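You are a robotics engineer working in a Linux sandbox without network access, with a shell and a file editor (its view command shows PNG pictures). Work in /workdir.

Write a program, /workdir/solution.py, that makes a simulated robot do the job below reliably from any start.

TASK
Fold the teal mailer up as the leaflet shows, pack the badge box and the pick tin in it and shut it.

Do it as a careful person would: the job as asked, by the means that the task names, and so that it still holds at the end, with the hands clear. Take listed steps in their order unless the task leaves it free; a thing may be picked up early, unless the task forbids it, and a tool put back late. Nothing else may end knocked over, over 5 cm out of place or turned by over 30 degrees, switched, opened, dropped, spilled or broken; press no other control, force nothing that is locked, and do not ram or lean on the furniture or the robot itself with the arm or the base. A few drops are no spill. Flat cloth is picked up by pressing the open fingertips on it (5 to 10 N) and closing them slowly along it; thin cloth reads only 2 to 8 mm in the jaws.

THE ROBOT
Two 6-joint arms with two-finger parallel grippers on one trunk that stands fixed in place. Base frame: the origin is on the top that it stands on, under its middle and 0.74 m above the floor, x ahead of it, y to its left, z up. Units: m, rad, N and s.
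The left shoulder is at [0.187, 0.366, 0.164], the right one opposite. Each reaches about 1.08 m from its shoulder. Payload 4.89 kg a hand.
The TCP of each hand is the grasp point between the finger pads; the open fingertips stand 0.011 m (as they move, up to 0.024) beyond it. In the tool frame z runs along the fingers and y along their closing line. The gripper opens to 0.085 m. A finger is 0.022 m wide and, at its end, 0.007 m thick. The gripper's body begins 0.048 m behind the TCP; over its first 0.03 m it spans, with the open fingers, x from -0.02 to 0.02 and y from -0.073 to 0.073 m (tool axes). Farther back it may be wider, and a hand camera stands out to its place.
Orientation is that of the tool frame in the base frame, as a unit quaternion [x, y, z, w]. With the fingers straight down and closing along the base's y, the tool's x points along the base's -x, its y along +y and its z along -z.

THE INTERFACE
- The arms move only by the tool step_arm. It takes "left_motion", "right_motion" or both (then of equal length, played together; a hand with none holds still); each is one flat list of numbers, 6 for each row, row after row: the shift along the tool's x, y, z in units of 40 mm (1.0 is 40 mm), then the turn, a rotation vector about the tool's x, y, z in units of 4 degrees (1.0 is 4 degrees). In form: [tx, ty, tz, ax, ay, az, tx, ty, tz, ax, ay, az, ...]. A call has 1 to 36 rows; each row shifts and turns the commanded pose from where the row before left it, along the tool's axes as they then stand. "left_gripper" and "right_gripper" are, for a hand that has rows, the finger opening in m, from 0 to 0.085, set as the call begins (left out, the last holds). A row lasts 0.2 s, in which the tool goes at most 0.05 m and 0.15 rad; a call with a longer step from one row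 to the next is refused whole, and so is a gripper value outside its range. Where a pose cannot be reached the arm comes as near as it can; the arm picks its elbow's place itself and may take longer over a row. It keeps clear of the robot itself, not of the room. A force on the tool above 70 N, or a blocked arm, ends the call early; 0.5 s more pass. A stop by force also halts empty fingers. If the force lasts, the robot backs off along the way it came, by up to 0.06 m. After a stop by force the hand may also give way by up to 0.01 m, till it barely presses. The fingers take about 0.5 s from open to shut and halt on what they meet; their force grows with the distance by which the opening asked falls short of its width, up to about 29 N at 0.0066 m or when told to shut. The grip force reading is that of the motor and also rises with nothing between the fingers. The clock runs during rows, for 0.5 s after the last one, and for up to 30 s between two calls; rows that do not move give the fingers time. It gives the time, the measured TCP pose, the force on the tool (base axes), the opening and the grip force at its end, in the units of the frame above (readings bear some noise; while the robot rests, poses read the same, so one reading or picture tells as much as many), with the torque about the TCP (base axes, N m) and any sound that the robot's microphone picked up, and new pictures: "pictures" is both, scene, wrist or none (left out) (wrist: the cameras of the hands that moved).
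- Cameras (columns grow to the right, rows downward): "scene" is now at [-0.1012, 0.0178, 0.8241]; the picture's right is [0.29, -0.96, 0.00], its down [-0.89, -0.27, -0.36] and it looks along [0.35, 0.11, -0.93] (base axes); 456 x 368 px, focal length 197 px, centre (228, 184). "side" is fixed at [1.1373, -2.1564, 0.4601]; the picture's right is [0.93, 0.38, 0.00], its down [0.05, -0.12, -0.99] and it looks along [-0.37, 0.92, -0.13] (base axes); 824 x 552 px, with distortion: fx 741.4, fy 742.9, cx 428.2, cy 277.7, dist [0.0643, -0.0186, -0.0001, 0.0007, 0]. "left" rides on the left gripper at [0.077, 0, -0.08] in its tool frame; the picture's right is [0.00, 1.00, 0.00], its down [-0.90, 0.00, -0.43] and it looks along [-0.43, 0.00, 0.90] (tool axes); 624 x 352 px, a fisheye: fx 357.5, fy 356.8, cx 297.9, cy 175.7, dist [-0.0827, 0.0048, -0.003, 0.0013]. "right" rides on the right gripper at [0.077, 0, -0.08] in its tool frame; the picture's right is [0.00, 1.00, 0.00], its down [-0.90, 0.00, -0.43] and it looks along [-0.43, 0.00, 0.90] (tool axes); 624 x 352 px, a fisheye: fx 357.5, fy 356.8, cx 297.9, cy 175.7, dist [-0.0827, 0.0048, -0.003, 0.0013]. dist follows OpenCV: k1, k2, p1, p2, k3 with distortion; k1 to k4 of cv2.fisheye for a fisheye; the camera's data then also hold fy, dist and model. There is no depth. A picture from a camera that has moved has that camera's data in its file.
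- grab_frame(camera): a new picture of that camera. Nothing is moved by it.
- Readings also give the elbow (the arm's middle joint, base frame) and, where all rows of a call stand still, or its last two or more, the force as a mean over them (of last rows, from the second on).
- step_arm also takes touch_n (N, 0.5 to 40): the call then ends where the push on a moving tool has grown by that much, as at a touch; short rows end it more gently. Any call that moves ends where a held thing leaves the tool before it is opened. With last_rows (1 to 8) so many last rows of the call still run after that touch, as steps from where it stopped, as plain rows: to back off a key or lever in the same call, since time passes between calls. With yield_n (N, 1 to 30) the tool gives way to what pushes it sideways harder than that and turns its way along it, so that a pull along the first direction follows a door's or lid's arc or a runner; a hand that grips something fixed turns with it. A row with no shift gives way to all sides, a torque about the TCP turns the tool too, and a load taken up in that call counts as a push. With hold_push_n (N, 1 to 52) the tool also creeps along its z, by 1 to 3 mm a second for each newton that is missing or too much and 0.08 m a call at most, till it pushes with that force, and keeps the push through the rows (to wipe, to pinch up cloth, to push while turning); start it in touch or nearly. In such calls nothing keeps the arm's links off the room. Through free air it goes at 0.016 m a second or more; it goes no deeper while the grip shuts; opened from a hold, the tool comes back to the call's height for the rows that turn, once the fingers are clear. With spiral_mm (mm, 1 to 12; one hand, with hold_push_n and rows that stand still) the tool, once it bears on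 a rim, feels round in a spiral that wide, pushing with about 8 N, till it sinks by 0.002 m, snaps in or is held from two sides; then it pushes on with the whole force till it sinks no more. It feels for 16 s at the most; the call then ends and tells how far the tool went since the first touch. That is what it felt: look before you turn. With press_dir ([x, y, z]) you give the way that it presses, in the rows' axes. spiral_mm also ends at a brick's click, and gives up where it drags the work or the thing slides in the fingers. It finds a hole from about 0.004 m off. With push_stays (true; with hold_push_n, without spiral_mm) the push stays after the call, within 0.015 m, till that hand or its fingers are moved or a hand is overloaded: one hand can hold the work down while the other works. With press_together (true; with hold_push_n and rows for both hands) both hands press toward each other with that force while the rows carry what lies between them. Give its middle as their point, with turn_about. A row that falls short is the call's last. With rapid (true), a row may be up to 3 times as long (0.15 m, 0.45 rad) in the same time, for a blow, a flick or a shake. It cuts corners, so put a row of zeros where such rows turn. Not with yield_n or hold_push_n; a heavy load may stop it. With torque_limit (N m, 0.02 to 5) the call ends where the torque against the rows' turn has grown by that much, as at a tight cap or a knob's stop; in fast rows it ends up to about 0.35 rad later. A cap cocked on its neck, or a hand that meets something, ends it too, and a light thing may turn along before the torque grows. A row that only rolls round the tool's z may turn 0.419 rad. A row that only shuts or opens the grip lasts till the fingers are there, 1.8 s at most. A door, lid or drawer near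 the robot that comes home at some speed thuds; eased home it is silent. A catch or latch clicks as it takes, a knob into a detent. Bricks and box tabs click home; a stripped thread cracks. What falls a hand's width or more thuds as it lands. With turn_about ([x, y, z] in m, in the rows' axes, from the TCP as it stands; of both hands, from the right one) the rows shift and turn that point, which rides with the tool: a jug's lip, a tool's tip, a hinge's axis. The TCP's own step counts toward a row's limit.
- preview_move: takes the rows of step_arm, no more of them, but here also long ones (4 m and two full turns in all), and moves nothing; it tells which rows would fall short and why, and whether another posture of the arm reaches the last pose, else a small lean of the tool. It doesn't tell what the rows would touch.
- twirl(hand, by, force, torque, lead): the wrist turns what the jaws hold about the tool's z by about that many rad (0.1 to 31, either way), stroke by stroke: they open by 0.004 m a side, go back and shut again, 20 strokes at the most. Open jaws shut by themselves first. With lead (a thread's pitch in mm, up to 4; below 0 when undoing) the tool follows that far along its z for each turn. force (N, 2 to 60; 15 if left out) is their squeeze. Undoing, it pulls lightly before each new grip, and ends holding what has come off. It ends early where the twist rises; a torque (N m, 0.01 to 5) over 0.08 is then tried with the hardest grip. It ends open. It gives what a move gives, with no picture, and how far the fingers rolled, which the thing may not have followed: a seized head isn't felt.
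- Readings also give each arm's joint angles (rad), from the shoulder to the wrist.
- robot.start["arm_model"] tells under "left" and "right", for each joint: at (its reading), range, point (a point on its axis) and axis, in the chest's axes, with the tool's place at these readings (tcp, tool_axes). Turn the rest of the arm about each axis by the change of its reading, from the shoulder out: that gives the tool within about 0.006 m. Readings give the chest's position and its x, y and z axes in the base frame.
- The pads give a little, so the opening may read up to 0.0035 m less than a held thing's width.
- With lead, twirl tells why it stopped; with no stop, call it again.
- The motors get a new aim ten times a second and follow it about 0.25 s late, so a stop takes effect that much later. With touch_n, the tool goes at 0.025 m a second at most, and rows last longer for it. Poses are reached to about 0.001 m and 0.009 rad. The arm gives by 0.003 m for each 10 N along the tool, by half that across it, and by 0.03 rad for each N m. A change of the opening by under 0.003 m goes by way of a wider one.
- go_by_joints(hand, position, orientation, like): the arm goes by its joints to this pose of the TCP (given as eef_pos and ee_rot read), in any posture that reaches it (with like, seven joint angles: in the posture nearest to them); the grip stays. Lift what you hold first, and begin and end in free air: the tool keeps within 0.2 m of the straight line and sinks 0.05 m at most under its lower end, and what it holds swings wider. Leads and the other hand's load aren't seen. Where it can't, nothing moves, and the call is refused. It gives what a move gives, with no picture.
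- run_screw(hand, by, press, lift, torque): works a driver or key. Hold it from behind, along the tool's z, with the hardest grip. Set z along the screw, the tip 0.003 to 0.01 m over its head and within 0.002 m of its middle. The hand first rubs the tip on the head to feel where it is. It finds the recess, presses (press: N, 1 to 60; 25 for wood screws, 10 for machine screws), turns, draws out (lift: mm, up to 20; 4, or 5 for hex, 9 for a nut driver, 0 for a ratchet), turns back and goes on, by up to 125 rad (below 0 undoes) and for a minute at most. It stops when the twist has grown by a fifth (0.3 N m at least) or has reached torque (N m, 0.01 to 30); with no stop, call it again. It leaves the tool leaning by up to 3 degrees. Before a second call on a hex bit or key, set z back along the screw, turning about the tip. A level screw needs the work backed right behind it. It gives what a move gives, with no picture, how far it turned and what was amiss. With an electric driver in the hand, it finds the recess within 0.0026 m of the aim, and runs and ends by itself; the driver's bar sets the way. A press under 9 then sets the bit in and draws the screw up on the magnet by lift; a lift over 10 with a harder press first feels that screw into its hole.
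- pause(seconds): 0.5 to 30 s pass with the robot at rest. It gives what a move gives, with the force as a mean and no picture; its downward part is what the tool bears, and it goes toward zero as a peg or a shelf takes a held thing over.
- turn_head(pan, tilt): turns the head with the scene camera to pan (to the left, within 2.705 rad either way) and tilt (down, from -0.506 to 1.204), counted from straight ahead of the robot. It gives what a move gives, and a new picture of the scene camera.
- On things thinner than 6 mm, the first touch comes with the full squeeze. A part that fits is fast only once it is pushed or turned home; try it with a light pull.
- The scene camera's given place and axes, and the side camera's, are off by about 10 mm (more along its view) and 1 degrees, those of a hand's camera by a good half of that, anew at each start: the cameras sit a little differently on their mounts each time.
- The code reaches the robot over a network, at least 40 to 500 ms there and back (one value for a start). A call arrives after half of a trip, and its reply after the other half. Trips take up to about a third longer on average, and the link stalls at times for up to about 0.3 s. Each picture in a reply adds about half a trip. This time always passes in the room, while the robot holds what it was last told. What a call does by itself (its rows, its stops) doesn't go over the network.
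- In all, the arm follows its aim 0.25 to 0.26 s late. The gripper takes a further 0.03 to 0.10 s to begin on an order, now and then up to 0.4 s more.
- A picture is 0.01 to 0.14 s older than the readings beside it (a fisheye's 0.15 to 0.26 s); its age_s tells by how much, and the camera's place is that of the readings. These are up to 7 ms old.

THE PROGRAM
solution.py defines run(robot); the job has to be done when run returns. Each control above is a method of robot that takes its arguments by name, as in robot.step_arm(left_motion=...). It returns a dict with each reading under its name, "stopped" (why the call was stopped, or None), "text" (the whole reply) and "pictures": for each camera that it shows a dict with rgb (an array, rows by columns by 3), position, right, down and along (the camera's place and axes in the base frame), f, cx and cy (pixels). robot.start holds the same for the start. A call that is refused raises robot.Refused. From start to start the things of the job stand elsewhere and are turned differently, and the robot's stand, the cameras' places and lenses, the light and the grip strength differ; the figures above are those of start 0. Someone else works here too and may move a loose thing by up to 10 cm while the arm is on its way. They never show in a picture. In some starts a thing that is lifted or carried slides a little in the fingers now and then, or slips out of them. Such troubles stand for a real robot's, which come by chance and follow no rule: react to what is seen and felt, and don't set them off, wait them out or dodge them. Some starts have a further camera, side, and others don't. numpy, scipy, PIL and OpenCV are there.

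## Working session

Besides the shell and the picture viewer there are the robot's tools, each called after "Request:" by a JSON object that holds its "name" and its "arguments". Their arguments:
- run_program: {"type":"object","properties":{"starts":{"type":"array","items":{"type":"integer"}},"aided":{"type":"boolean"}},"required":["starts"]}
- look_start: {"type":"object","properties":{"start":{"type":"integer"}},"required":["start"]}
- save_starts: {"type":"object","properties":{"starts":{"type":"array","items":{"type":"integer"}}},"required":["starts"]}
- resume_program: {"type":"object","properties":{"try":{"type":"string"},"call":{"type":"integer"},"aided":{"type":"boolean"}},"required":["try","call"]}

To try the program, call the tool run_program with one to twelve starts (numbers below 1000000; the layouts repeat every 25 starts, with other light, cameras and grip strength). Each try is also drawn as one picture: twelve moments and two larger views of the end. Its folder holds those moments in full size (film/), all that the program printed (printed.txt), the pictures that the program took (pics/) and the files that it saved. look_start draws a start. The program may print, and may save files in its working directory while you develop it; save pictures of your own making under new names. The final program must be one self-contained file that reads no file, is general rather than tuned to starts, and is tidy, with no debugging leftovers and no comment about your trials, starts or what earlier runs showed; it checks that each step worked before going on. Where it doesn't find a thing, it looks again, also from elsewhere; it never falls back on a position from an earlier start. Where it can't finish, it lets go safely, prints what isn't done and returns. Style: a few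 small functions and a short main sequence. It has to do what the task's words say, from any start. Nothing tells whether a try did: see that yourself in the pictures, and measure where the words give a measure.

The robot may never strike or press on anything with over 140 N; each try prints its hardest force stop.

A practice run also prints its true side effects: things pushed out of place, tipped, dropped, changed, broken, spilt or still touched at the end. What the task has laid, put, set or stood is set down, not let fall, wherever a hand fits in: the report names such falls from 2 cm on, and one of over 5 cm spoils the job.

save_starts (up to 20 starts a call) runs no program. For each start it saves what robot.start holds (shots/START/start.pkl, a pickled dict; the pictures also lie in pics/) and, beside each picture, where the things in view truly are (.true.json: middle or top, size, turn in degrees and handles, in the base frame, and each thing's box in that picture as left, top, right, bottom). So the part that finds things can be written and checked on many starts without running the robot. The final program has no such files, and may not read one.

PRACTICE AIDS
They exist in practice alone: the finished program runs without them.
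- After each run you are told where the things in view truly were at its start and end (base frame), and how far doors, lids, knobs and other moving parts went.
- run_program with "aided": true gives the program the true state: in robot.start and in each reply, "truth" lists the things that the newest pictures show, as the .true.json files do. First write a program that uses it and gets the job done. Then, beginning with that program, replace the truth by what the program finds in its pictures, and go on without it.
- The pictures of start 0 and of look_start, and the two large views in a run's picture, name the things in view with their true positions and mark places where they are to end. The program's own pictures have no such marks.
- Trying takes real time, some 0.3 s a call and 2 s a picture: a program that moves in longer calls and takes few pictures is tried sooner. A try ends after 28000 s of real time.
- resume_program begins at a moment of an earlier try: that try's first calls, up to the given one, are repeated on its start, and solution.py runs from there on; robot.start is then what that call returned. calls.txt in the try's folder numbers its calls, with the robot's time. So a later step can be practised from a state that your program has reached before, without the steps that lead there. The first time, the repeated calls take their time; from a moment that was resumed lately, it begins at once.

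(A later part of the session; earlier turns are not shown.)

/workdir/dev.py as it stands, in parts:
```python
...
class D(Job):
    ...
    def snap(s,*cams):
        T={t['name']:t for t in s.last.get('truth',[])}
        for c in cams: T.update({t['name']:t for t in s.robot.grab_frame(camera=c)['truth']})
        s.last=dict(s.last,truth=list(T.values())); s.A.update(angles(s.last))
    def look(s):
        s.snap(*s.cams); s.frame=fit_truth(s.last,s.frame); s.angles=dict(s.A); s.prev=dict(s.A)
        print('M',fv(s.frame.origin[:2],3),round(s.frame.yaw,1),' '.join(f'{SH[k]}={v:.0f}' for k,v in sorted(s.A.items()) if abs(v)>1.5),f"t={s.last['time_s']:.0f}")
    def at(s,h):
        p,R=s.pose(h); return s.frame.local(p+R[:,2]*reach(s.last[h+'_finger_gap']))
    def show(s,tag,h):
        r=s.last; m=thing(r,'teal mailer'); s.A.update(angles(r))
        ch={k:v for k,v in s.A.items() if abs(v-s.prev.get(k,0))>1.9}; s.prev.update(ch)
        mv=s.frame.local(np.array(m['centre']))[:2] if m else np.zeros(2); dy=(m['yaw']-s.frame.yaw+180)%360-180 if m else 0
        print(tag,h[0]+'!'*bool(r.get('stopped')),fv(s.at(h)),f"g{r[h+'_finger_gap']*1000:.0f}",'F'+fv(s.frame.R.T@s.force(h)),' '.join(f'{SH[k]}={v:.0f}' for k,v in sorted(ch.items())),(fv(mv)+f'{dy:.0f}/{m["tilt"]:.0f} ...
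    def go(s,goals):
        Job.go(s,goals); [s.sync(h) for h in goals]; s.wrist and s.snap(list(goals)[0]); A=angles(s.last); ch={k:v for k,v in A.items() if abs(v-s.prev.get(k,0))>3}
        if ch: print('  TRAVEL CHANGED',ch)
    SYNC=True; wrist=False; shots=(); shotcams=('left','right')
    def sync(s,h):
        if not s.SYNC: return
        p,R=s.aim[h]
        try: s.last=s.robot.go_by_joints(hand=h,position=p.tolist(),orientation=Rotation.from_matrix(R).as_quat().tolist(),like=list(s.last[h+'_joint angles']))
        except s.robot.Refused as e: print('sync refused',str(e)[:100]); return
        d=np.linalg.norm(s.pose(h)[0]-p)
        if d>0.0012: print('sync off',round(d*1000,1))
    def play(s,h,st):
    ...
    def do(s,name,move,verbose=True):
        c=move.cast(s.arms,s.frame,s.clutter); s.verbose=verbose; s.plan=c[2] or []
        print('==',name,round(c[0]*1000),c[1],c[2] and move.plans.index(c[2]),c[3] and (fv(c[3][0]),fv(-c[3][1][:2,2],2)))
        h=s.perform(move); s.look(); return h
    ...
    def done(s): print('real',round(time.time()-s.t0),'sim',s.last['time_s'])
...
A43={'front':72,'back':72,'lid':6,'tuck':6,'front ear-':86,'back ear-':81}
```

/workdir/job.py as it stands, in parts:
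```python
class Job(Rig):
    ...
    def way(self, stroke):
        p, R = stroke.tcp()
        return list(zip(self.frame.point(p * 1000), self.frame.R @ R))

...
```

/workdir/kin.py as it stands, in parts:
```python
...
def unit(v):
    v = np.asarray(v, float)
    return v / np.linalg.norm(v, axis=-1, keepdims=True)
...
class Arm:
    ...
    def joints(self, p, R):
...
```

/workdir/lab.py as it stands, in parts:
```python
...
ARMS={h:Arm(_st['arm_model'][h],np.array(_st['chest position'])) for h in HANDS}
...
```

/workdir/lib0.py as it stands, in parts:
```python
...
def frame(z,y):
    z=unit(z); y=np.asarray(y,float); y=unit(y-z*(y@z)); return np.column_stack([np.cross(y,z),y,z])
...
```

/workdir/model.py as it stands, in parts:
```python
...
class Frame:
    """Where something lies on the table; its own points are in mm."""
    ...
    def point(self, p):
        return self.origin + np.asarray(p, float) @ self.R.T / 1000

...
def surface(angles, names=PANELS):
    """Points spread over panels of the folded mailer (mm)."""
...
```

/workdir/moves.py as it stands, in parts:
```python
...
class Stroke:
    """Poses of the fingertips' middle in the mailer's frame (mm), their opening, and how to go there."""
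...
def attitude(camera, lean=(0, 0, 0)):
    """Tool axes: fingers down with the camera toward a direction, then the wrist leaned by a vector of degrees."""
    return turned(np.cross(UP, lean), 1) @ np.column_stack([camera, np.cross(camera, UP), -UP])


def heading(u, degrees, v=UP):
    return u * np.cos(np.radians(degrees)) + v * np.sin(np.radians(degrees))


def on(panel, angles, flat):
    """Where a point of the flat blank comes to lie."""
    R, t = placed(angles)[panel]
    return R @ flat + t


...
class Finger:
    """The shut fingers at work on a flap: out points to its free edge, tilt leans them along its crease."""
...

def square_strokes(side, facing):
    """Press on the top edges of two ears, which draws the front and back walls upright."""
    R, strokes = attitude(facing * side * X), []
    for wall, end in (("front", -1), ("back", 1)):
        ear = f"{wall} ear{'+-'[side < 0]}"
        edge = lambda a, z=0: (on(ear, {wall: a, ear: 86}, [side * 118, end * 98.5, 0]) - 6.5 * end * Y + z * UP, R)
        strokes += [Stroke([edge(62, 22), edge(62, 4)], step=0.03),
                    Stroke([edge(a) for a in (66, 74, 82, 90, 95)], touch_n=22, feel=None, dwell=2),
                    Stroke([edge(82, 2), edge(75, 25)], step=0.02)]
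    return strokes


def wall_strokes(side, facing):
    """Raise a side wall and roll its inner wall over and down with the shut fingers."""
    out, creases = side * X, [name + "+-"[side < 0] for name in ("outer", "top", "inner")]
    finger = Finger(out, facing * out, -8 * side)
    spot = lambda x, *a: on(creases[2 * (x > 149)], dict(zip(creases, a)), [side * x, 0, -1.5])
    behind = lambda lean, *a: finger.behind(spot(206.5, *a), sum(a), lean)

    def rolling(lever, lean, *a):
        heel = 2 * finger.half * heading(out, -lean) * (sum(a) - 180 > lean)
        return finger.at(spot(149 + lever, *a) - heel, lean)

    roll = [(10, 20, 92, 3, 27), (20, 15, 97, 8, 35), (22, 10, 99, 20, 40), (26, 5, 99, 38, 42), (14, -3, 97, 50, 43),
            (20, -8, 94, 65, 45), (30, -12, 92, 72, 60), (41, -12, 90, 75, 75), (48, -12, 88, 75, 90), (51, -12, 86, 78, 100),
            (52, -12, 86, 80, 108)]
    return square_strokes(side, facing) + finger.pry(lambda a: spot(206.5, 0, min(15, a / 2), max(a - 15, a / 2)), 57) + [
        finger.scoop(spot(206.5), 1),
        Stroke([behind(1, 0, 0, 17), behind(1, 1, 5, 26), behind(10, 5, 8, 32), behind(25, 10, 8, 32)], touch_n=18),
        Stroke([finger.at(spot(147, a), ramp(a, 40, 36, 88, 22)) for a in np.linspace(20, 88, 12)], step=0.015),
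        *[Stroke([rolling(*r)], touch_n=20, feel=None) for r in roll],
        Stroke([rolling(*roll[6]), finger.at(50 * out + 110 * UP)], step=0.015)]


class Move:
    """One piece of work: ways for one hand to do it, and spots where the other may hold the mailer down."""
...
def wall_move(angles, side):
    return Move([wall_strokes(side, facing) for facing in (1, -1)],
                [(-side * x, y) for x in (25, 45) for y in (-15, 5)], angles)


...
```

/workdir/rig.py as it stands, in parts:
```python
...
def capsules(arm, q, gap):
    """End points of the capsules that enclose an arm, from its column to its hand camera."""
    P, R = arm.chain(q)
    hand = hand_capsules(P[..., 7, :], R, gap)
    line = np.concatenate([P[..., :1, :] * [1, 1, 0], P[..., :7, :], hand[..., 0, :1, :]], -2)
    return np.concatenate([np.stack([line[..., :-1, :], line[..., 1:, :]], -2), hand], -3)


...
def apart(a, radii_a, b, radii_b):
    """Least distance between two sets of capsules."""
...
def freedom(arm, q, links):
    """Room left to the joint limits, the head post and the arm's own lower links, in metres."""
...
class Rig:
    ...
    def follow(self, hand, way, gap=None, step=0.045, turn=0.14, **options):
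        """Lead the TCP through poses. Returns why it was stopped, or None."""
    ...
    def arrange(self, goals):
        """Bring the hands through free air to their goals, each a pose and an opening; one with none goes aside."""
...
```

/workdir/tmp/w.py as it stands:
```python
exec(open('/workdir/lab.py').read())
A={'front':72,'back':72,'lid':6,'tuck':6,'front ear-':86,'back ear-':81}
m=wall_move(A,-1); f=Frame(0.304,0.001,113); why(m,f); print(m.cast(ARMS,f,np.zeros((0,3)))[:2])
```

Request:
{"name": "resume_program", "arguments": {"try": "046_start4", "call": 100, "aided": true}}

```text
start 4: the program ran to its end; ended at 247 s after 52 calls; force stops 0; side effects: none; picture: runs/048_start4/film.png
truly, at the start (base frame, m): teal mailer middle [0.301, 0.001, 0.002], turned 112.0 degrees; badge box middle [0.221, -0.269, 0.009], turned -117.0 degrees; teal mailer inside top [0.297, 0.0, 0.003], turned 112.0 degrees; pick tin middle [0.378, 0.355, 0.008], turned -39.0 degrees; teal mailer left inner wall middle [0.369, -0.163, 0.002], turned to 0.0 degrees (shut 90.0, open 0.0); teal mailer left front ear middle [0.415, -0.063, 0.002], turned to -0.0 degrees (shut 90.0, open 0.0); teal mailer left wall top middle [0.357, -0.133, 0.002], turned to 0.0 degrees (shut 90.0, open 0.0); teal mailer left outer wall middle [0.344, -0.103, 0.002], turned to -0.0 degrees (shut 90.0, open 0.0); teal mailer left back ear middle [0.266, -0.124, 0.002], turned to 0.0 degrees (shut 90.0, open 0.0); teal mailer front wall middle [0.377, 0.033, 0.002], turned to 0.0 degrees (shut 90.0, open 0.0)
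truly, at the end (base frame, m): teal mailer middle [0.304, 0.002, 0.002], turned 113.0 degrees; badge box middle [0.221, -0.269, 0.009], turned -117.0 degrees; teal mailer inside top [0.3, 0.0, 0.003], turned 113.0 degrees; pick tin middle [0.378, 0.355, 0.008], turned -39.0 degrees; teal mailer left inner wall middle [0.341, -0.086, 0.075], turned to 56.3 degrees (shut 90.0, open 0.0); teal mailer right front ear middle [0.322, 0.121, 0.028], turned to -0.8 degrees (shut 90.0, open 0.0); teal mailer right outer wall middle [0.26, 0.106, 0.002], turned to 0.8 degrees (shut 90.0, open 0.0); teal mailer front wall middle [0.362, 0.026, 0.029], turned to 69.0 degrees (shut 90.0, open 0.0); teal mailer right back ear middle [0.205, 0.072, 0.027], turned to -1.2 degrees (shut 90.0, open 0.0); teal mailer left wall top middle [0.349, -0.106, 0.054], turned to 29.7 degrees (shut 90.0, open 0.0); teal mailer back wall middle [0.245, -0.023, 0.029], turned to 67.2 degrees (shut 90.0, open 0.0); teal mailer right wall top middle [0.247, 0.136, 0.002], turned to -0.2 degrees (shut 90.0, open 0.0); teal mailer left lid wing middle [0.256, -0.12, 0.105], turned to -0.4 degrees (shut 90.0, open 0.0); teal mailer left front ear middle [0.373, -0.057, 0.036], turned to 85.6 degrees (shut 90.0, open 0.0); teal mailer left back ear middle [0.297, -0.092, 0.036], turned to 80.7 degrees (shut 90.0, open 0.0); teal mailer left outer wall middle [0.343, -0.09, 0.026], turned to 55.2 degrees (shut 90.0, open 0.0)
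truly, parts that move: teal mailer left inner wall turns from 90 (shut) to 0 (open) degrees: 0 at the start, 0 to 105.7 on the way, 56.3 at the end; teal mailer left front ear turns from 90 (shut) to 0 (open) degrees: -0 at the start, -0 to 126.5 on the way, 85.6 at the end; teal mailer left wall top turns from 90 (shut) to 0 (open) degrees: 0 at the start, -0.3 to 57.3 on the way, 29.7 at the end; teal mailer left outer wall turns from 90 (shut) to 0 (open) degrees: -0 at the start, -0 to 99.4 on the way, 55.2 at the end; teal mailer left back ear turns from 90 (shut) to 0 (open) degrees: 0 at the start, 0 to 122.4 on the way, 80.7 at the end; teal mailer front wall turns from 90 (shut) to 0 (open) degrees: 0 at the start, 0 to 78.7 on the way, 69 at the end; teal mailer right front ear turns from 90 (shut) to 0 (open) degrees: -0.9 at the start, -0.9 to -0.8 on the way, -0.8 at the end; teal mailer right outer wall turns from 90 (shut) to 0 (open) degrees: 0.2 at the start, 0.2 to 0.8 on the way, 0.8 at the end
M (0.304 0.000) 113.0 B=74 eB-=81 F=72 eF-=87 lid=6 tuck=6 t=179
== w- 30 right 0 ('(25 -15 9)', '(0.54 -0.00)')
H l (24 -15 8) g0 F(4 4 43)  
0 r (-82 -33 65) g0 F(1 1 0)  
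1 r (-82 -3 45) g0 F(-0 -1 4) F=79 
2 r (-82 -21 80) g0 F(-1 -1 0) F=74 
3 r (-82 34 64) g0 F(0 -0 -0) B=70 
4 r (-83 3 44) g0 F(-0 1 -0) B=80 
5 r (-81 21 81) g0 F(0 0 -0) B=73 
6 r (-224 0 4) g0 F(-0 0 0)  
7 r (-221 0 2) g0 F(-0 -0 1)  
8 r! (-218 -0 2) g0 F(0 -0 0)  
9 r (-217 -0 2) g0 F(-16 0 1)  
10 r (-186 -0 53) g0 F(-3 0 2) i-=52 t-=12 
11 r (-228 -0 35) g0 F(-0 1 0) i-=22 t-=-0 
12 r (-226 0 4) g0 F(-0 -0 -0)  
13 r (-189 -0 38) g0 F(-1 0 -0) i-=36 o-=9 t-=7 
14 r (-96 1 62) g0 F(-1 1 0) eB-=89 i-=23 o-=88 t-=2 
15 r (-86 1 74) g0 F(-2 0 1) eB-=95 eF-=96 i-=25 o-=92 t-=4 
16 r (-70 1 80) g0 F(-1 1 1) eB-=105 eF-=108 i-=37 o-=95 t-=9 
17 r (-63 -1 74) g0 F(-2 1 3) eB-=109 eF-=112 i-=50 t-=15 
18 r (-55 -1 68) g0 F(-2 2 6) eB-=114 eF-=118 o-=97 t-=28 
19 r (-46 -0 65) g0 F(-1 -0 4) B=69 eB-=122 F=71 eF-=126 o-=99 t-=34 
20 r (-43 -0 57) g0 F(-0 1 4) eB-=119 eF-=123 t-=53 
21 r! (-40 -2 54) g0 F(-0 -2 5) eB-=112 eF-=114 o-=97 t-=57 
22 r! (-40 -2 52) g0 F(0 -0 3) i-=55 
23 r! (-41 -2 50) g0 F(1 -1 3) eB-=108 eF-=110 i-=61 
24 r! (-49 -1 36) g0 F(3 -1 4) eB-=89 eF-=89 i-=101 o-=89 t-=46 
25 r! (-51 -1 36) g0 F(4 -1 5) i-=106 t-=44 
26 r (-61 1 109) g0 F(0 -0 1) eB-=81 F=69 eF-=86 i-=56 o-=56 t-=30 
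M (0.304 0.002) 113.0 B=67 eB-=81 F=69 eF-=86 i-=56 lid=4 o-=55 t-=30 tuck=6 t=246
real 143 sim 246.3
```

```bash
cd /workdir; cat > solution.py <<'E'
exec(open('/workdir/dev.py').read())
def run(robot):
  x=D(robot,A43); x.SYNC=False
  R=attitude(-X); P=[]
  for y in (-48,-30):
    P+=[Stroke([((-82,y,85),R),((-82,y,66),R)],step=0.03)]+[Stroke([((-82,y,z),R)],touch_n=10,feel=None,dwell=0.6) for z in (61,58,55,52,49,46)]+[Stroke([((-82,y,85),R)],step=0.02)]
  R=attitude(-X,-20*Y)
  P+=[Stroke([((-60,-95,85),R),((-60,-95,45),R)],step=0.03)]+[Stroke([((-60,y,45),R)],touch_n=10,feel=None,dwell=0.6) for y in (-76,-72,-68,-64,-60,-57,-64,-72,-85)]+[Stroke([((-60,-95,95),R)])]
  try: x.do('probe',Move([P],[(45,-15),(45,5)],x.angles))
  except Stuck as e: print('STUCK',e)
  x.done()
E
sed -i "s/'F'+fv(s.frame.R.T@s.force(h))/'F'+fv(s.frame.R.T@s.force(h),s.dec)/; s/wrist=False; shots/dec=0; wrist=False; shots/" dev.py; sed -i 's/x.SYNC=False/x.SYNC=False; x.dec=1/' solution.py
```

```text
(no output)
```

Request:
{"name": "resume_program", "arguments": {"try": "046_start4", "call": 100, "aided": true}}

```text
start 4: the program ran to its end; ended at 240 s after 57 calls; force stops 0; side effects: none; picture: runs/049_start4/film.png
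truly, at the start (base frame, m): teal mailer middle [0.301, 0.001, 0.002], turned 112.0 degrees; badge box middle [0.221, -0.269, 0.009], turned -117.0 degrees; teal mailer inside top [0.297, 0.0, 0.003], turned 112.0 degrees; pick tin middle [0.378, 0.355, 0.008], turned -39.0 degrees; teal mailer left inner wall middle [0.369, -0.163, 0.002], turned to 0.0 degrees (shut 90.0, open 0.0); teal mailer left front ear middle [0.415, -0.063, 0.002], turned to -0.0 degrees (shut 90.0, open 0.0); teal mailer left wall top middle [0.357, -0.133, 0.002], turned to 0.0 degrees (shut 90.0, open 0.0); teal mailer left outer wall middle [0.344, -0.103, 0.002], turned to -0.0 degrees (shut 90.0, open 0.0); teal mailer left back ear middle [0.266, -0.124, 0.002], turned to 0.0 degrees (shut 90.0, open 0.0); teal mailer front wall middle [0.377, 0.033, 0.002], turned to 0.0 degrees (shut 90.0, open 0.0)
truly, at the end (base frame, m): teal mailer middle [0.303, -0.001, 0.002], turned 112.0 degrees; badge box middle [0.221, -0.269, 0.009], turned -117.0 degrees; teal mailer inside top [0.3, -0.003, 0.003], turned 112.0 degrees; pick tin middle [0.378, 0.355, 0.008], turned -39.0 degrees; teal mailer front wall middle [0.356, 0.02, 0.03], turned to 81.5 degrees (shut 90.0, open 0.0); teal mailer right front ear middle [0.318, 0.115, 0.029], turned to -0.8 degrees (shut 90.0, open 0.0); teal mailer right outer wall middle [0.262, 0.104, 0.002], turned to 0.2 degrees (shut 90.0, open 0.0); teal mailer back wall middle [0.247, -0.024, 0.03], turned to 73.6 degrees (shut 90.0, open 0.0); teal mailer right back ear middle [0.209, 0.072, 0.028], turned to -1.2 degrees (shut 90.0, open 0.0); teal mailer left front ear middle [0.365, -0.065, 0.033], turned to 84.5 degrees (shut 90.0, open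 0.0); teal mailer right wall top middle [0.25, 0.134, 0.002], turned to -0.2 degrees (shut 90.0, open 0.0); teal mailer lid middle [0.23, -0.03, 0.108], turned to 6.1 degrees (shut 90.0, open 0.0); teal mailer right lid wing middle [0.196, 0.057, 0.109], turned to 0.3 degrees (shut 90.0, open 0.0); teal mailer left back ear middle [0.298, -0.093, 0.035], turned to 80.7 degrees (shut 90.0, open 0.0); teal mailer right inner wall middle [0.238, 0.164, 0.002], turned to 0.6 degrees (shut 90.0, open 0.0); teal mailer left outer wall middle [0.345, -0.106, 0.002], turned to 0.1 degrees (shut 90.0, open 0.0)
truly, parts that move: teal mailer left inner wall turns from 90 (shut) to 0 (open) degrees: 0 at the start, 0 to 0 on the way, -0 at the end; teal mailer left front ear turns from 90 (shut) to 0 (open) degrees: -0 at the start, -0 to 87.1 on the way, 84.5 at the end; teal mailer left wall top turns from 90 (shut) to 0 (open) degrees: 0 at the start, 0 to 1.1 on the way, 1.1 at the end; teal mailer left outer wall turns from 90 (shut) to 0 (open) degrees: -0 at the start, -0 to 0.1 on the way, 0.1 at the end; teal mailer left back ear turns from 90 (shut) to 0 (open) degrees: 0 at the start, 0 to 80.7 on the way, 80.7 at the end; teal mailer front wall turns from 90 (shut) to 0 (open) degrees: 0 at the start, 0 to 89.2 on the way, 81.5 at the end; teal mailer right front ear turns from 90 (shut) to 0 (open) degrees: -0.9 at the start, -0.9 to -0.8 on the way, -0.8 at the end; teal mailer right outer wall turns from 90 (shut) to 0 (open) degrees: 0.2 at the start, 0.2 to 0.2 on the way, 0.2 at the end
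M (0.304 0.000) 113.0 B=74 eB-=81 F=72 eF-=87 lid=6 tuck=6 t=179
== probe 30 right 0 ('(45 -15 3)', '(-0.00 -0.00)')
H l (46 -15 2) g0 F(11.2 5.0 40.8)  
0 r (-81 -46 67) g0 F(0.6 0.4 0.0)  
1 r (-82 -46 62) g0 F(-0.0 -0.5 -0.7)  
2 r (-83 -47 61) g0 F(1.2 -0.2 5.9) eF-=85 
3 r (-83 -48 60) g0 F(-1.4 0.5 12.3)  
4 r (-83 -49 60) g0 F(-0.7 0.1 19.6)  
5 r (-83 -49 60) g0 F(-2.5 1.6 26.0) F=70 
6 r (-83 -51 60) g0 F(-3.2 1.1 33.7)  
7 r (-82 -48 86) g0 F(0.1 0.9 0.0)  
8 r (-82 -28 67) g0 F(-1.0 0.1 0.0)  
9 r (-82 -30 62) g0 F(0.4 -0.8 -0.4)  
10 r (-82 -30 60) g0 F(1.0 0.0 0.0)  
11 r (-82 -30 58) g0 F(-0.8 1.7 5.2)  
12 r (-82 -30 57) g0 F(-1.6 3.5 11.9)  
13 r (-82 -30 58) g0 F(-0.3 0.9 2.2) F=72 
14 r (-82 -30 58) g0 F(0.5 1.1 3.2)  
15 r (-82 -29 86) g0 F(0.3 0.4 0.0)  
16 r (-60 -94 45) g0 F(0.5 0.3 0.2)  
17 r (-60 -75 45) g0 F(-0.1 0.5 -0.6) F=78 (-2 -1)0/0
18 r (-61 -72 44) g0 F(-0.6 0.6 0.4) F=81 (-2 -1)0/0
19 r (-61 -68 45) g0 F(0.5 -0.9 0.2) F=84 (-2 -1)0/0
20 r (-61 -65 45) g0 F(-0.6 -3.5 -1.3) F=88 (-2 -1)0/0
21 r (-62 -63 45) g0 F(-2.3 -9.9 -1.2)  
22 r (-62 -60 45) g0 F(-4.7 -11.1 -0.4)  
23 r (-61 -64 45) g0 F(-0.3 -0.9 0.1) F=86 
24 r (-60 -71 44) g0 F(-0.2 0.6 0.1) F=82 
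25 r (-61 -84 45) g0 F(0.7 -0.1 0.3)  
26 r (-60 -93 95) g0 F(0.8 0.0 -0.1)  
M (0.303 -0.001) 111.7 B=74 eB-=81 F=82 eF-=84 lid=6 tuck=6 t=240
real 108 sim 239.6
```

```bash
cd /workdir; python3 - <<'E'
s=open('moves.py').read()
a=s.index('def square_strokes'); b=s.index('def wall_strokes')
s=s[:a]+'''def square_strokes(side, facing, angles):
    """Nudge the back wall, by the top of the tuck, and the front wall upright."""
    R, F = attitude(facing * side * X), attitude(facing * side * X, -20 * Y)
    top = lambda back, z=0: (on("tuck", angles | {"back": back}, [side * 45, 246, 0]) + 8 * Y + z * UP, R)
    front = lambda y, z: ((side * 60, y, z), F)
    return [Stroke([top(58, 65), top(58), top(75), top(92), top(92), top(75), top(75, 55)], step=0.02),
            Stroke([((side * 60, -90, 250), F), front(-95, 90), front(-92, 45), front(-74, 45)], step=0.03),
            Stroke([front(-60, 45)], touch_n=4, feel=None),
            Stroke([front(-85, 45), front(-90, 95)], step=0.02)]


'''+s[b:]
s=s.replace('def wall_strokes(side, facing):','def wall_strokes(side, facing, angles):').replace('square_strokes(side, facing) +','square_strokes(side, facing, angles) +').replace('[wall_strokes(side, facing) for','[wall_strokes(side, facing, angles) for')
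open('moves.py','w').write(s)
E
cat > solution.py <<'E'
exec(open('/workdir/dev.py').read())
def run(robot):
  x=D(robot,A43); x.shots=(16,19,23); x.shotcams=('right',)
  try:
    x.do('w-',wall_move(x.angles,-1))
  except Stuck as e: print('STUCK',e)
  x.done()
E
OMP_NUM_THREADS=1 python3 tmp/w.py
```

```text
left 0 nan 0 lim [108.  60.  39. 124.  78.   0.] roll [141. 175.] post 102 own 212
left 1 nan 0 lim [108.  60.  39. 124.  78. 136.] roll [-39.  -5.] post 102 own 212
right 0 nan 0 lim [124.  71.  31. 140.  71.  56.] roll [-119.  -67.] post 147 own 179
right 1 nan 0 lim [124.  71.  31. 140.  71.  62.] roll [ 61. 113.] post 120 own 179
(np.float64(0.03), 'right')
```

Request:
{"name": "resume_program", "arguments": {"try": "046_start4", "call": 100, "aided": true}}

```text
start 4: the program ran to its end; ended at 242 s after 47 calls; force stops 0; side effects: none; picture: runs/050_start4/film.png
truly, at the start (base frame, m): teal mailer middle [0.301, 0.001, 0.002], turned 112.0 degrees; badge box middle [0.221, -0.269, 0.009], turned -117.0 degrees; teal mailer inside top [0.297, 0.0, 0.003], turned 112.0 degrees; pick tin middle [0.378, 0.355, 0.008], turned -39.0 degrees; teal mailer left inner wall middle [0.369, -0.163, 0.002], turned to 0.0 degrees (shut 90.0, open 0.0); teal mailer left front ear middle [0.415, -0.063, 0.002], turned to -0.0 degrees (shut 90.0, open 0.0); teal mailer left wall top middle [0.357, -0.133, 0.002], turned to 0.0 degrees (shut 90.0, open 0.0); teal mailer left outer wall middle [0.344, -0.103, 0.002], turned to -0.0 degrees (shut 90.0, open 0.0); teal mailer left back ear middle [0.266, -0.124, 0.002], turned to 0.0 degrees (shut 90.0, open 0.0); teal mailer front wall middle [0.377, 0.033, 0.002], turned to 0.0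 degrees (shut 90.0, open 0.0)
truly, at the end (base frame, m): teal mailer middle [0.304, 0.001, 0.002], turned 113.0 degrees; badge box middle [0.221, -0.269, 0.009], turned -117.0 degrees; teal mailer inside top [0.301, -0.001, 0.003], turned 113.0 degrees; pick tin middle [0.378, 0.355, 0.008], turned -39.0 degrees; teal mailer right front ear middle [0.318, 0.119, 0.029], turned to -0.8 degrees (shut 90.0, open 0.0); teal mailer left inner wall middle [0.341, -0.087, 0.07], turned to 62.6 degrees (shut 90.0, open 0.0); teal mailer right outer wall middle [0.26, 0.105, 0.002], turned to 0.7 degrees (shut 90.0, open 0.0); teal mailer front wall middle [0.358, 0.024, 0.03], turned to 77.9 degrees (shut 90.0, open 0.0); teal mailer left lid wing middle [0.278, -0.112, 0.111], turned to 0.6 degrees (shut 90.0, open 0.0); teal mailer right back ear middle [0.21, 0.073, 0.029], turned to -1.2 degrees (shut 90.0, open 0.0); teal mailer back wall middle [0.251, -0.022, 0.031], turned to 78.7 degrees (shut 90.0, open 0.0); teal mailer lid middle [0.241, -0.026, 0.11], turned to 6.5 degrees (shut 90.0, open 0.0); teal mailer right wall top middle [0.248, 0.135, 0.002], turned to -0.2 degrees (shut 90.0, open 0.0); teal mailer left wall top middle [0.351, -0.109, 0.052], turned to 33.3 degrees (shut 90.0, open 0.0); teal mailer left front ear middle [0.369, -0.061, 0.034], turned to 84.8 degrees (shut 90.0, open 0.0); teal mailer right lid wing middle [0.205, 0.061, 0.111], turned to 0.3 degrees (shut 90.0, open 0.0)
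truly, parts that move: teal mailer left inner wall turns from 90 (shut) to 0 (open) degrees: 0 at the start, 0 to 120.8 on the way, 62.6 at the end; teal mailer left front ear turns from 90 (shut) to 0 (open) degrees: -0 at the start, -0 to 109 on the way, 84.8 at the end; teal mailer left wall top turns from 90 (shut) to 0 (open) degrees: 0 at the start, -0.1 to 65.7 on the way, 33.3 at the end; teal mailer left outer wall turns from 90 (shut) to 0 (open) degrees: -0 at the start, -0.1 to 93.9 on the way, 90.3 at the end; teal mailer left back ear turns from 90 (shut) to 0 (open) degrees: 0 at the start, 0 to 109.3 on the way, 80.7 at the end; teal mailer front wall turns from 90 (shut) to 0 (open) degrees: 0 at the start, 0 to 78 on the way, 77.9 at the end; teal mailer right front ear turns from 90 (shut) to 0 (open) degrees: -0.9 at the start, -0.9 to -0.8 on the way, -0.8 at the end; teal mailer right outer wall turns from 90 (shut) to 0 (open) degrees: 0.2 at the start, 0.2 to 0.7 on the way, 0.7 at the end
M (0.304 0.000) 113.0 B=74 eB-=81 F=72 eF-=87 lid=6 tuck=6 t=179
== w- 30 right 0 ('(25 -15 9)', '(0.54 -0.00)')
H l (25 -15 8) g0 F(2 4 43)  
0 r (-47 95 246) g0 F(-0 1 0) B=80 
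1 r (-60 -74 45) g0 F(-0 -1 1) F=78 
2 r! (-60 -74 45) g0 F(1 -1 -1)  
3 r (-59 -90 94) g0 F(1 -0 0)  
4 r (-224 -0 4) g0 F(1 0 0)  
5 r (-221 -0 1) g0 F(-1 0 0)  
6 r! (-217 -1 1) g0 F(-0 -1 0)  
7 r (-217 -1 1) g0 F(-15 0 0)  
8 r (-186 -1 52) g0 F(-5 2 4) i-=52 t-=11 
9 r (-228 -0 34) g0 F(-0 0 -1) i-=22 t-=-0 
10 r (-226 -0 4) g0 F(0 0 -0)  
11 r (-189 0 38) g0 F(-0 -1 -0) i-=36 o-=8 t-=7 
12 r (-96 1 62) g0 F(0 -0 -0) eB-=89 eF-=89 i-=23 o-=89 t-=2 
13 r (-86 0 75) g0 F(-1 -0 1) B=78 eB-=92 eF-=92 i-=27 o-=91 t-=5 
14 r (-70 -0 80) g0 F(-1 -0 1) eB-=106 eF-=105 i-=40 o-=93 t-=10 
15 r (-61 -1 75) g0 F(-2 1 2) i-=51 t-=18 
16 r (-53 -0 68) g0 F(-3 3 5) eB-=109 eF-=108 t-=31 
17 r (-45 1 65) g0 F(-1 0 3) t-=39 
18 r (-43 -0 56) g0 F(-0 -0 4) eB-=104 eF-=103 t-=55 
19 r (-40 -1 43) g0 F(0 -0 3) eB-=101 eF-=101 i-=62 t-=66 
20 r (-43 -0 28) g0 F(2 -0 4) eB-=98 eF-=98 i-=86 t-=62 
21 r (-50 -0 19) g0 F(4 -1 6) eB-=94 eF-=94 i-=101 o-=91 t-=60 
22 r (-58 -1 15) g0 F(14 -0 8) eB-=89 eF-=89 i-=110 
23 r (-65 -1 13) g0 F(19 -0 9) i-=120 
24 r (-62 0 110) g0 F(-0 -0 -0) eB-=81 eF-=85 i-=63 t-=33 
M (0.304 0.001) 112.9 B=79 eB-=81 F=78 eF-=85 i-=63 lid=6 o-=90 t-=33 tuck=6 t=241
real 120 sim 241.4
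```

```bash
cd /workdir; python3 - <<'E'
s=open('moves.py').read()
s=s.replace('Stroke([front(-60, 45)], touch_n=4, feel=None),','Stroke([front(-62, 45)], touch_n=8, feel=None),')
a=s.index('    roll = [(10, 20'); b=s.index('    return square_strokes(side, facing, angles) +')
s=s[:a]+'''    flat = lambda z: finger.at(57 * out + z * UP)
    roll = [(16, -8, 92, 75, 42), (30, -12, 92, 82, 52), (41, -12, 90, 82, 68), (48, -12, 88, 82, 83), (51, -12, 86, 82, 96),
            (52, -12, 86, 85, 103)]
'''+s[b:]
s=s.replace('''        *[Stroke([rolling(*r)], touch_n=20, feel=None) for r in roll],
        Stroke([rolling(*roll[6]),''','''        Stroke([rolling(10, 20, 92, 3, 27), rolling(20, 15, 94, 8, 38), rolling(20, 8, 94, 18, 48), flat(68)], touch_n=20),
        Stroke([flat(64)], touch_n=30, feel=None),
        Stroke([flat(52)], touch_n=30, feel=None, dwell=8),
        *[Stroke([rolling(*r)], touch_n=20, feel=None) for r in roll],
        Stroke([rolling(*roll[1]),''')
s=s.replace("flat = lambda z: finger.at(57 * out + z * UP)","flat = lambda z: finger.at(59 * out + z * UP)")
open('moves.py','w').write(s)
E
cat > solution.py <<'E'
exec(open('/workdir/dev.py').read())
def run(robot):
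  x=D(robot,A43); x.shots=(15,21); x.shotcams=('right',)
  try:
    x.do('w-',wall_move(x.angles,-1))
  except Stuck as e: print('STUCK',e)
  x.done()
E
sed -n '/^def wall_strokes/,/^class Move/p' moves.py
```

```text
def wall_strokes(side, facing, angles):
    """Raise a side wall and roll its inner wall over and down with the shut fingers."""
    out, creases = side * X, [name + "+-"[side < 0] for name in ("outer", "top", "inner")]
    finger = Finger(out, facing * out, -8 * side)
    spot = lambda x, *a: on(creases[2 * (x > 149)], dict(zip(creases, a)), [side * x, 0, -1.5])
    behind = lambda lean, *a: finger.behind(spot(206.5, *a), sum(a), lean)

    def rolling(lever, lean, *a):
        heel = 2 * finger.half * heading(out, -lean) * (sum(a) - 180 > lean)
        return finger.at(spot(149 + lever, *a) - heel, lean)

    flat = lambda z: finger.at(59 * out + z * UP)
    roll = [(16, -8, 92, 75, 42), (30, -12, 92, 82, 52), (41, -12, 90, 82, 68), (48, -12, 88, 82, 83), (51, -12, 86, 82, 96),
            (52, -12, 86, 85, 103)]
    return square_strokes(side, facing, angles) + finger.pry(lambda a: spot(206.5, 0, min(15, a / 2), max(a - 15, a / 2)), 57) + [
        finger.scoop(spot(206.5), 1),
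        Stroke([behind(1, 0, 0, 17), behind(1, 1, 5, 26), behind(10, 5, 8, 32), behind(25, 10, 8, 32)], touch_n=18),
        Stroke([finger.at(spot(147, a), ramp(a, 40, 36, 88, 22)) for a in np.linspace(20, 88, 12)], step=0.015),
        Stroke([rolling(10, 20, 92, 3, 27), rolling(20, 15, 94, 8, 38), rolling(20, 8, 94, 18, 48), flat(68)], touch_n=20),
        Stroke([flat(64)], touch_n=30, feel=None),
        Stroke([flat(52)], touch_n=30, feel=None, dwell=8),
        *[Stroke([rolling(*r)], touch_n=20, feel=None) for r in roll],
        Stroke([rolling(*roll[1]), finger.at(50 * out + 110 * UP)], step=0.015)]


class Move:
```

Request:
{"name": "resume_program", "arguments": {"try": "046_start4", "call": 100, "aided": true}}

```text
start 4: the program ran to its end; ended at 251 s after 46 calls; force stops 0; side effects: none; picture: runs/051_start4/film.png
truly, at the start (base frame, m): teal mailer middle [0.301, 0.001, 0.002], turned 112.0 degrees; badge box middle [0.221, -0.269, 0.009], turned -117.0 degrees; teal mailer inside top [0.297, 0.0, 0.003], turned 112.0 degrees; pick tin middle [0.378, 0.355, 0.008], turned -39.0 degrees; teal mailer left inner wall middle [0.369, -0.163, 0.002], turned to 0.0 degrees (shut 90.0, open 0.0); teal mailer left front ear middle [0.415, -0.063, 0.002], turned to -0.0 degrees (shut 90.0, open 0.0); teal mailer left wall top middle [0.357, -0.133, 0.002], turned to 0.0 degrees (shut 90.0, open 0.0); teal mailer left outer wall middle [0.344, -0.103, 0.002], turned to -0.0 degrees (shut 90.0, open 0.0); teal mailer left back ear middle [0.266, -0.124, 0.002], turned to 0.0 degrees (shut 90.0, open 0.0); teal mailer front wall middle [0.377, 0.033, 0.002], turned to 0.0 degrees (shut 90.0, open 0.0)
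truly, at the end (base frame, m): teal mailer middle [0.304, 0.001, 0.002], turned 113.0 degrees; badge box middle [0.221, -0.269, 0.009], turned -117.0 degrees; teal mailer inside top [0.301, -0.001, 0.003], turned 113.0 degrees; pick tin middle [0.378, 0.355, 0.008], turned -39.0 degrees; teal mailer right front ear middle [0.318, 0.118, 0.029], turned to -0.8 degrees (shut 90.0, open 0.0); teal mailer right outer wall middle [0.26, 0.105, 0.002], turned to 0.5 degrees (shut 90.0, open 0.0); teal mailer front wall middle [0.358, 0.023, 0.03], turned to 78.5 degrees (shut 90.0, open 0.0); teal mailer left inner wall middle [0.342, -0.087, 0.067], turned to 58.8 degrees (shut 90.0, open 0.0); teal mailer left lid wing middle [0.28, -0.111, 0.111], turned to 0.6 degrees (shut 90.0, open 0.0); teal mailer right back ear middle [0.211, 0.073, 0.029], turned to -1.2 degrees (shut 90.0, open 0.0); teal mailer back wall middle [0.251, -0.022, 0.031], turned to 79.7 degrees (shut 90.0, open 0.0); teal mailer lid middle [0.243, -0.025, 0.11], turned to 6.4 degrees (shut 90.0, open 0.0); teal mailer right wall top middle [0.248, 0.135, 0.002], turned to -0.2 degrees (shut 90.0, open 0.0); teal mailer left wall top middle [0.352, -0.111, 0.05], turned to 43.6 degrees (shut 90.0, open 0.0); teal mailer tuck flap middle [0.241, -0.026, 0.187], turned to 5.6 degrees (shut 90.0, open 0.0); teal mailer right lid wing middle [0.207, 0.061, 0.111], turned to 0.3 degrees (shut 90.0, open 0.0)
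truly, parts that move: teal mailer left inner wall turns from 90 (shut) to 0 (open) degrees: 0 at the start, 0 to 112.4 on the way, 58.8 at the end; teal mailer left front ear turns from 90 (shut) to 0 (open) degrees: -0 at the start, -0 to 95.3 on the way, 84.3 at the end; teal mailer left wall top turns from 90 (shut) to 0 (open) degrees: 0 at the start, -0.2 to 76 on the way, 43.6 at the end; teal mailer left outer wall turns from 90 (shut) to 0 (open) degrees: -0 at the start, -0 to 91.4 on the way, 89.9 at the end; teal mailer left back ear turns from 90 (shut) to 0 (open) degrees: 0 at the start, 0 to 95.3 on the way, 89.9 at the end; teal mailer front wall turns from 90 (shut) to 0 (open) degrees: 0 at the start, 0 to 79.5 on the way, 78.5 at the end; teal mailer right front ear turns from 90 (shut) to 0 (open) degrees: -0.9 at the start, -0.9 to -0.8 on the way, -0.8 at the end; teal mailer right outer wall turns from 90 (shut) to 0 (open) degrees: 0.2 at the start, 0.2 to 0.5 on the way, 0.5 at the end
M (0.304 0.000) 113.0 B=74 eB-=81 F=72 eF-=87 lid=6 tuck=6 t=179
== w- 30 right 0 ('(25 -15 9)', '(0.54 -0.00)')
H l (25 -15 8) g0 F(2 4 42)  
0 r (-45 92 246) g0 F(1 -0 -0) B=80 
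1 r (-58 -74 44) g0 F(0 -1 1) F=78 
2 r! (-58 -73 44) g0 F(-1 -0 1)  
3 r (-61 -90 95) g0 F(1 0 -0)  
4 r (-224 0 4) g0 F(0 -0 -0)  
5 r (-221 -0 1) g0 F(0 -0 1)  
6 r! (-217 0 1) g0 F(-0 -1 -0)  
7 r (-217 0 2) g0 F(-15 1 1)  
8 r (-186 -0 53) g0 F(-3 1 3) i-=52 t-=11 
9 r (-227 0 35) g0 F(0 -0 1) i-=22 t-=-0 
10 r (-226 0 4) g0 F(1 0 0)  
11 r (-188 0 38) g0 F(-0 1 -0) i-=36 o-=8 t-=7 
12 r (-97 -1 63) g0 F(-1 0 0) eB-=89 i-=23 o-=88 t-=2 
13 r (-70 -1 71) g0 F(-1 1 3) B=78 eB-=95 eF-=95 i-=66 o-=91 t-=15 
14 r (-69 -0 68) g0 F(-0 2 7) i-=73 
15 r (-69 -1 62) g0 F(2 3 24) eB-=89 eF-=89 i-=41 o-=87 t-=76 
16 r (-50 -0 55) g0 F(0 0 1) i-=50 o-=84 t-=66 
17 r (-42 -1 40) g0 F(0 0 2) i-=67 o-=87 
18 r (-45 -1 27) g0 F(0 -0 1) i-=78 t-=70 
19 r (-52 -1 16) g0 F(2 0 3) i-=94 o-=89 
20 r (-61 -0 13) g0 F(8 -1 4) i-=106 t-=68 
21 r (-66 -1 11) g0 F(20 1 7) B=80 i-=112 
22 r (-62 -1 111) g0 F(-0 1 0) eF-=84 i-=59 t-=44 
M (0.304 0.001) 113.0 B=80 eB-=90 F=78 eF-=84 i-=59 lid=6 o-=90 t-=44 tuck=6 t=251
real 127 sim 250.8
```

```bash
cd /workdir; python3 - <<'E'
s=open('dev.py').read()
s=s.replace('''*[l[:80] for l in r['text'].split('\\n') if 'click' in l or 'thud' in l])''','''*[l[:80] for l in r['text'].split('\\n') if 'click' in l or 'thud' in l],*([r['stopped'][:70]] if r.get('stopped') and 'as was asked' not in r['stopped'] else []))''')
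open('dev.py','w').write(s)
E
cat > tmp/two.py <<'E'
def two(side,angles,facing=1):
    out,creases=side*X,[n+"+-"[side<0] for n in("outer","top","inner")]
    spot=lambda x,*a:on(creases[2*(x>149)],dict(zip(creases,a)),[side*x,0,-1.5])
    P=wall_strokes(side,facing,angles)[:14]; f=Finger(out,facing*out,-8*side)
    P[2]=Stroke([(np.array([side*60,-63,45]),P[2].poses[0][1])],step=0.003)
    f0=Finger(out,facing*out,0)
    P+=[Stroke([f0.at(67*out+67*UP,15),f0.at(68*out+64*UP,28)],touch_n=20,feel=None),Stroke([f0.at(69*out+54*UP,28)],touch_n=25,feel=None,dwell=5)]
    Q={}
    for name,cam in (('-Y',-Y),('in',-out),('diag',unit(-out-Y))):
        g=Finger(out,cam)
        heel=lambda s,z,lean: g.at((83-s)*out+z*UP-2*g.half*heading(out,lean),-lean)
        Q[name]=[Stroke([heel(80,60,30),heel(62,68,30)],step=0.02),Stroke([heel(48,45,30),heel(38,28,30)],touch_n=10,feel=None),Stroke([heel(24,15,30)],touch_n=10,feel=None),Stroke([heel(14,10,30)],touch_n=10,feel=None),Stroke([heel(3,9,30)],touch_n=8,feel=None)]
    return P,Q
E
cat > tmp/w.py <<'E'
exec(open('/workdir/lab.py').read()); exec(open('/workdir/tmp/two.py').read())
A={'front':72,'back':72,'lid':6,'tuck':6,'front ear-':86,'back ear-':81}
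f=Frame(0.304,0.001,113); P,Q=two(-1,A)
def L(h,st):
    p,R=st.tcp(); q=ARMS[h].joints(f.point(p*1000),f.R@R); l=capsules(ARMS[h],q,0); return l,freedom(ARMS[h],q,l)
a,_=L('right',P[-1])
for k,q in Q.items():
    print(k,[(round(L('left',s)[1].min()*1000),round(1000*apart(L('left',s)[0][:,2:],LINK_RADII[2:],a[0,2:],LINK_RADII[2:]).min()),round(1000*apart(L('left',s)[0][:,2:8],LINK_RADII[2:8],a[0,2:],LINK_RADII[2:]).min())) for s in q])
E
OMP_NUM_THREADS=1 python3 tmp/w.py
```

```text
-Y [(66, 58, 137), (81, 31, 103), (92, 17, 87), (97, 7, 77), (103, -4, 66)]
in [(64, 63, 140), (79, 43, 107), (89, 38, 91), (95, 32, 81), (101, 24, 70)]
diag [(63, 63, 141), (78, 41, 108), (89, 29, 92), (94, 21, 82), (100, 11, 71)]
```

```bash
cd /workdir; cat > solution.py <<'E'
exec(open('/workdir/dev.py').read()); exec(open('/workdir/tmp/two.py').read())
def run(robot):
  x=D(robot,A43); P,Q=two(-1,x.angles); Q=Q['in']
  try:
    x.do('w-',Move([P],[(45,-15),(25,-15)],x.angles))
    x.plan=Q
    x.things=np.vstack([x.frame.point(surface(x.angles))])
    x.arrange({'left':(x.way(Stroke([(Q[0].poses[0][0]+20*UP+20*X,Q[0].poses[0][1])]))[0],0),'right':(x.aim['right'],0)})
    for s in Q: x.play('left',s); x.show('  A','right')
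    p,R=x.aim['right']
    for k in range(3):
        x.follow('right',[(x.aim['right'][0]-0.003*UP,R)],touch_n=12); x.show('press','right'); x.show('  B','left')
    for c in('left','right'): cv2.imwrite(f'shot{c}.png',robot.grab_frame(camera=c)['pictures'][c]['rgb'][...,::-1])
    x.snap('left'); x.follow('left',[(x.aim['left'][0]+x.frame.R@[0.02,0,0.01],x.aim['left'][1])],step=0.01); x.show('off','left')
    x.follow('right',[(x.aim['right'][0]+0.03*UP,R)],step=0.01); x.show('off','right')
    x.look()
  except Stuck as e: print('STUCK',e)
  x.done()
E
```

```text
(no output)
```

Request:
{"name": "resume_program", "arguments": {"try": "046_start4", "call": 100, "aided": true}}

```text
start 4: the program ran to its end; ended at 250 s after 46 calls; force stops 0; side effects: mailer left inner is still touched; picture: runs/052_start4/film.png
truly, at the start (base frame, m): teal mailer middle [0.301, 0.001, 0.002], turned 112.0 degrees; badge box middle [0.221, -0.269, 0.009], turned -117.0 degrees; teal mailer inside top [0.297, 0.0, 0.003], turned 112.0 degrees; pick tin middle [0.378, 0.355, 0.008], turned -39.0 degrees; teal mailer left inner wall middle [0.369, -0.163, 0.002], turned to 0.0 degrees (shut 90.0, open 0.0); teal mailer left front ear middle [0.415, -0.063, 0.002], turned to -0.0 degrees (shut 90.0, open 0.0); teal mailer left wall top middle [0.357, -0.133, 0.002], turned to 0.0 degrees (shut 90.0, open 0.0); teal mailer left outer wall middle [0.344, -0.103, 0.002], turned to -0.0 degrees (shut 90.0, open 0.0); teal mailer left back ear middle [0.266, -0.124, 0.002], turned to 0.0 degrees (shut 90.0, open 0.0); teal mailer front wall middle [0.377, 0.033, 0.002], turned to 0.0 degrees (shut 90.0, open 0.0)
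truly, at the end (base frame, m): teal mailer middle [0.303, 0.004, 0.002], turned 113.0 degrees; badge box middle [0.221, -0.269, 0.009], turned -117.0 degrees; teal mailer inside top [0.299, 0.002, 0.003], turned 113.0 degrees; pick tin middle [0.378, 0.355, 0.008], turned -39.0 degrees; teal mailer left inner wall middle [0.338, -0.077, 0.079], turned to 36.3 degrees (shut 90.0, open 0.0); teal mailer left wall top middle [0.347, -0.098, 0.057], turned to 40.5 degrees (shut 90.0, open 0.0); teal mailer left front ear middle [0.366, -0.057, 0.033], turned to 87.0 degrees (shut 90.0, open 0.0); teal mailer front wall middle [0.355, 0.027, 0.03], turned to 81.1 degrees (shut 90.0, open 0.0); teal mailer back wall middle [0.249, -0.02, 0.031], turned to 77.9 degrees (shut 90.0, open 0.0); teal mailer left back ear middle [0.303, -0.087, 0.034], turned to 80.9 degrees (shut 90.0, open 0.0); teal mailer left lid wing middle [0.276, -0.11, 0.11], turned to 0.6 degrees (shut 90.0, open 0.0); teal mailer left outer wall middle [0.341, -0.086, 0.028], turned to 61.6 degrees (shut 90.0, open 0.0); teal mailer lid middle [0.239, -0.024, 0.11], turned to 6.3 degrees (shut 90.0, open 0.0); teal mailer tuck flap middle [0.234, -0.026, 0.186], turned to 5.6 degrees (shut 90.0, open 0.0); teal mailer right front ear middle [0.314, 0.121, 0.029], turned to -0.8 degrees (shut 90.0, open 0.0); teal mailer right back ear middle [0.208, 0.075, 0.029], turned to -1.2 degrees (shut 90.0, open 0.0)
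truly, parts that move: teal mailer left inner wall turns from 90 (shut) to 0 (open) degrees: 0 at the start, 0 to 65.1 on the way, 36.3 at the end; teal mailer left front ear turns from 90 (shut) to 0 (open) degrees: -0 at the start, -0 to 96.3 on the way, 87 at the end; teal mailer left wall top turns from 90 (shut) to 0 (open) degrees: 0 at the start, -0.8 to 71.3 on the way, 40.5 at the end; teal mailer left outer wall turns from 90 (shut) to 0 (open) degrees: -0 at the start, -0 to 91.2 on the way, 61.6 at the end; teal mailer left back ear turns from 90 (shut) to 0 (open) degrees: 0 at the start, 0 to 94.5 on the way, 80.9 at the end; teal mailer front wall turns from 90 (shut) to 0 (open) degrees: 0 at the start, 0 to 87.8 on the way, 81.1 at the end; teal mailer right front ear turns from 90 (shut) to 0 (open) degrees: -0.9 at the start, -0.9 to -0.8 on the way, -0.8 at the end; teal mailer right outer wall turns from 90 (shut) to 0 (open) degrees: 0.2 at the start, 0.1 to 0.2 on the way, 0.1 at the end
M (0.304 0.000) 113.0 B=74 eB-=81 F=72 eF-=87 lid=6 tuck=6 t=179
== w- 30 right 0 ('(45 -15 3)', '(-0.00 -0.00)')
H l (45 -15 2) g0 F(10 6 42)  
0 r (-47 94 245) g0 F(-0 1 0) B=80 
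1 r (-61 -74 45) g0 F(0 -1 -1) F=78 
2 r (-60 -64 45) g0 F(-0 -6 -1) F=88 
3 r (-59 -90 94) g0 F(-1 1 1) F=82 
4 r (-223 0 4) g0 F(-0 -0 -0)  
5 r (-220 -0 2) g0 F(1 0 0)  
6 r! (-218 -0 2) g0 F(-1 1 -1)  
7 r (-218 -0 1) g0 F(-16 3 -1)  
8 r (-187 -1 53) g0 F(-3 1 4) i-=52 t-=12 
9 r (-229 -0 34) g0 F(-0 -0 -1) i-=21 t-=-1 
10 r (-226 0 4) g0 F(-0 -0 0)  
11 r (-188 0 38) g0 F(-0 1 -0) i-=36 o-=9 t-=7 
12 r (-98 -1 62) g0 F(-2 0 -0) eB-=89 i-=23 o-=88 t-=2 
13 r (-70 -1 70) g0 F(-1 -1 2) B=78 eB-=94 eF-=96 i-=65 o-=91 t-=17 
14 r! (-77 -1 72) g0 F(-0 -0 3) eB-=88 eF-=89 i-=62 o-=86 t-=14 
15 r (-77 -1 72) g0 F(-1 -2 2) i-=41 o-=80 t-=39 
M (0.305 0.000) 113.0 B=78 eB-=86 F=81 eF-=87 i-=42 lid=6 o-=79 t-=40 tuck=6 t=235
0 l (-13 1 62) g0 F(0 0 0)  
  A r (-77 -1 71) g0 F(0 0 3)  
1 l (-37 2 22) g0 F(0 -0 1)  
  A r (-77 -0 71) g0 F(-1 0 2)  
2 l (-51 0 8) g0 F(0 -0 1)  
  A r (-77 -0 71) g0 F(-1 0 2)  
3 l! (-57 -0 8) g0 F(-0 0 2)  
  A r! (-77 -0 72) g0 F(-0 1 2)  
4 l! (-57 -0 8) g0 F(0 1 4)  
  A r! (-77 -0 72) g0 F(1 0 0)  
press r (-78 -1 71) g0 F(-2 2 6) o-=77 t-=44 
  B l (-57 -0 8) g0 F(-2 1 6)  
press r (-78 -1 70) g0 F(-2 3 12) i-=39 t-=51 
  B l (-57 -0 8) g0 F(-0 0 5)  
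press r (-79 -1 68) g0 F(-3 4 15) i-=31 o-=74 t-=63 
  B l (-57 -0 8) g0 F(-2 0 7)  
off l (-36 -0 15) g0 F(0 -1 -1) i-=35 t-=71 
off r (-77 -1 93) g0 F(1 -1 1) eB-=81 o-=62 t-=40 (4 -0)0/0
M (0.303 0.004) 113.4 B=78 eB-=81 F=81 eF-=87 i-=36 lid=6 o-=62 t-=40 tuck=6 t=250
real 130 sim 249.5
```

```bash
cd /workdir; python3 - <<'E'
s=open('tmp/two.py').read()
a=s.index('    P+=[Stroke([f0'); b=s.index('    Q={}')
s=s[:a]+'''    P[13].poses[-1]=f0.at(59*out+67*UP,10)
    P+=[Stroke([P[13].poses[-1]]*8,hold_push_n=28,press_dir=-UP,push_stays=True)]
'''+s[b:]
s=s.replace("Stroke([heel(80,60,30),heel(62,68,30)],step=0.02),Stroke([heel(48,45,30),heel(38,28,30)]","Stroke([heel(50,85,30),heel(47,68,30)],step=0.02),Stroke([heel(44,45,30),heel(36,28,30)]")
open('tmp/two.py','w').write(s)
E
OMP_NUM_THREADS=1 python3 tmp/w.py
```

```text
-Y [(85, 9, 72), (83, 14, 56), (92, 2, 44), (97, -9, 34), (103, -19, 23)]
in [(82, 33, 76), (81, 36, 59), (89, 32, 48), (95, 21, 38), (101, 10, 27)]
diag [(82, 32, 77), (80, 28, 61), (89, 19, 49), (94, 10, 39), (100, 0, 29)]
```

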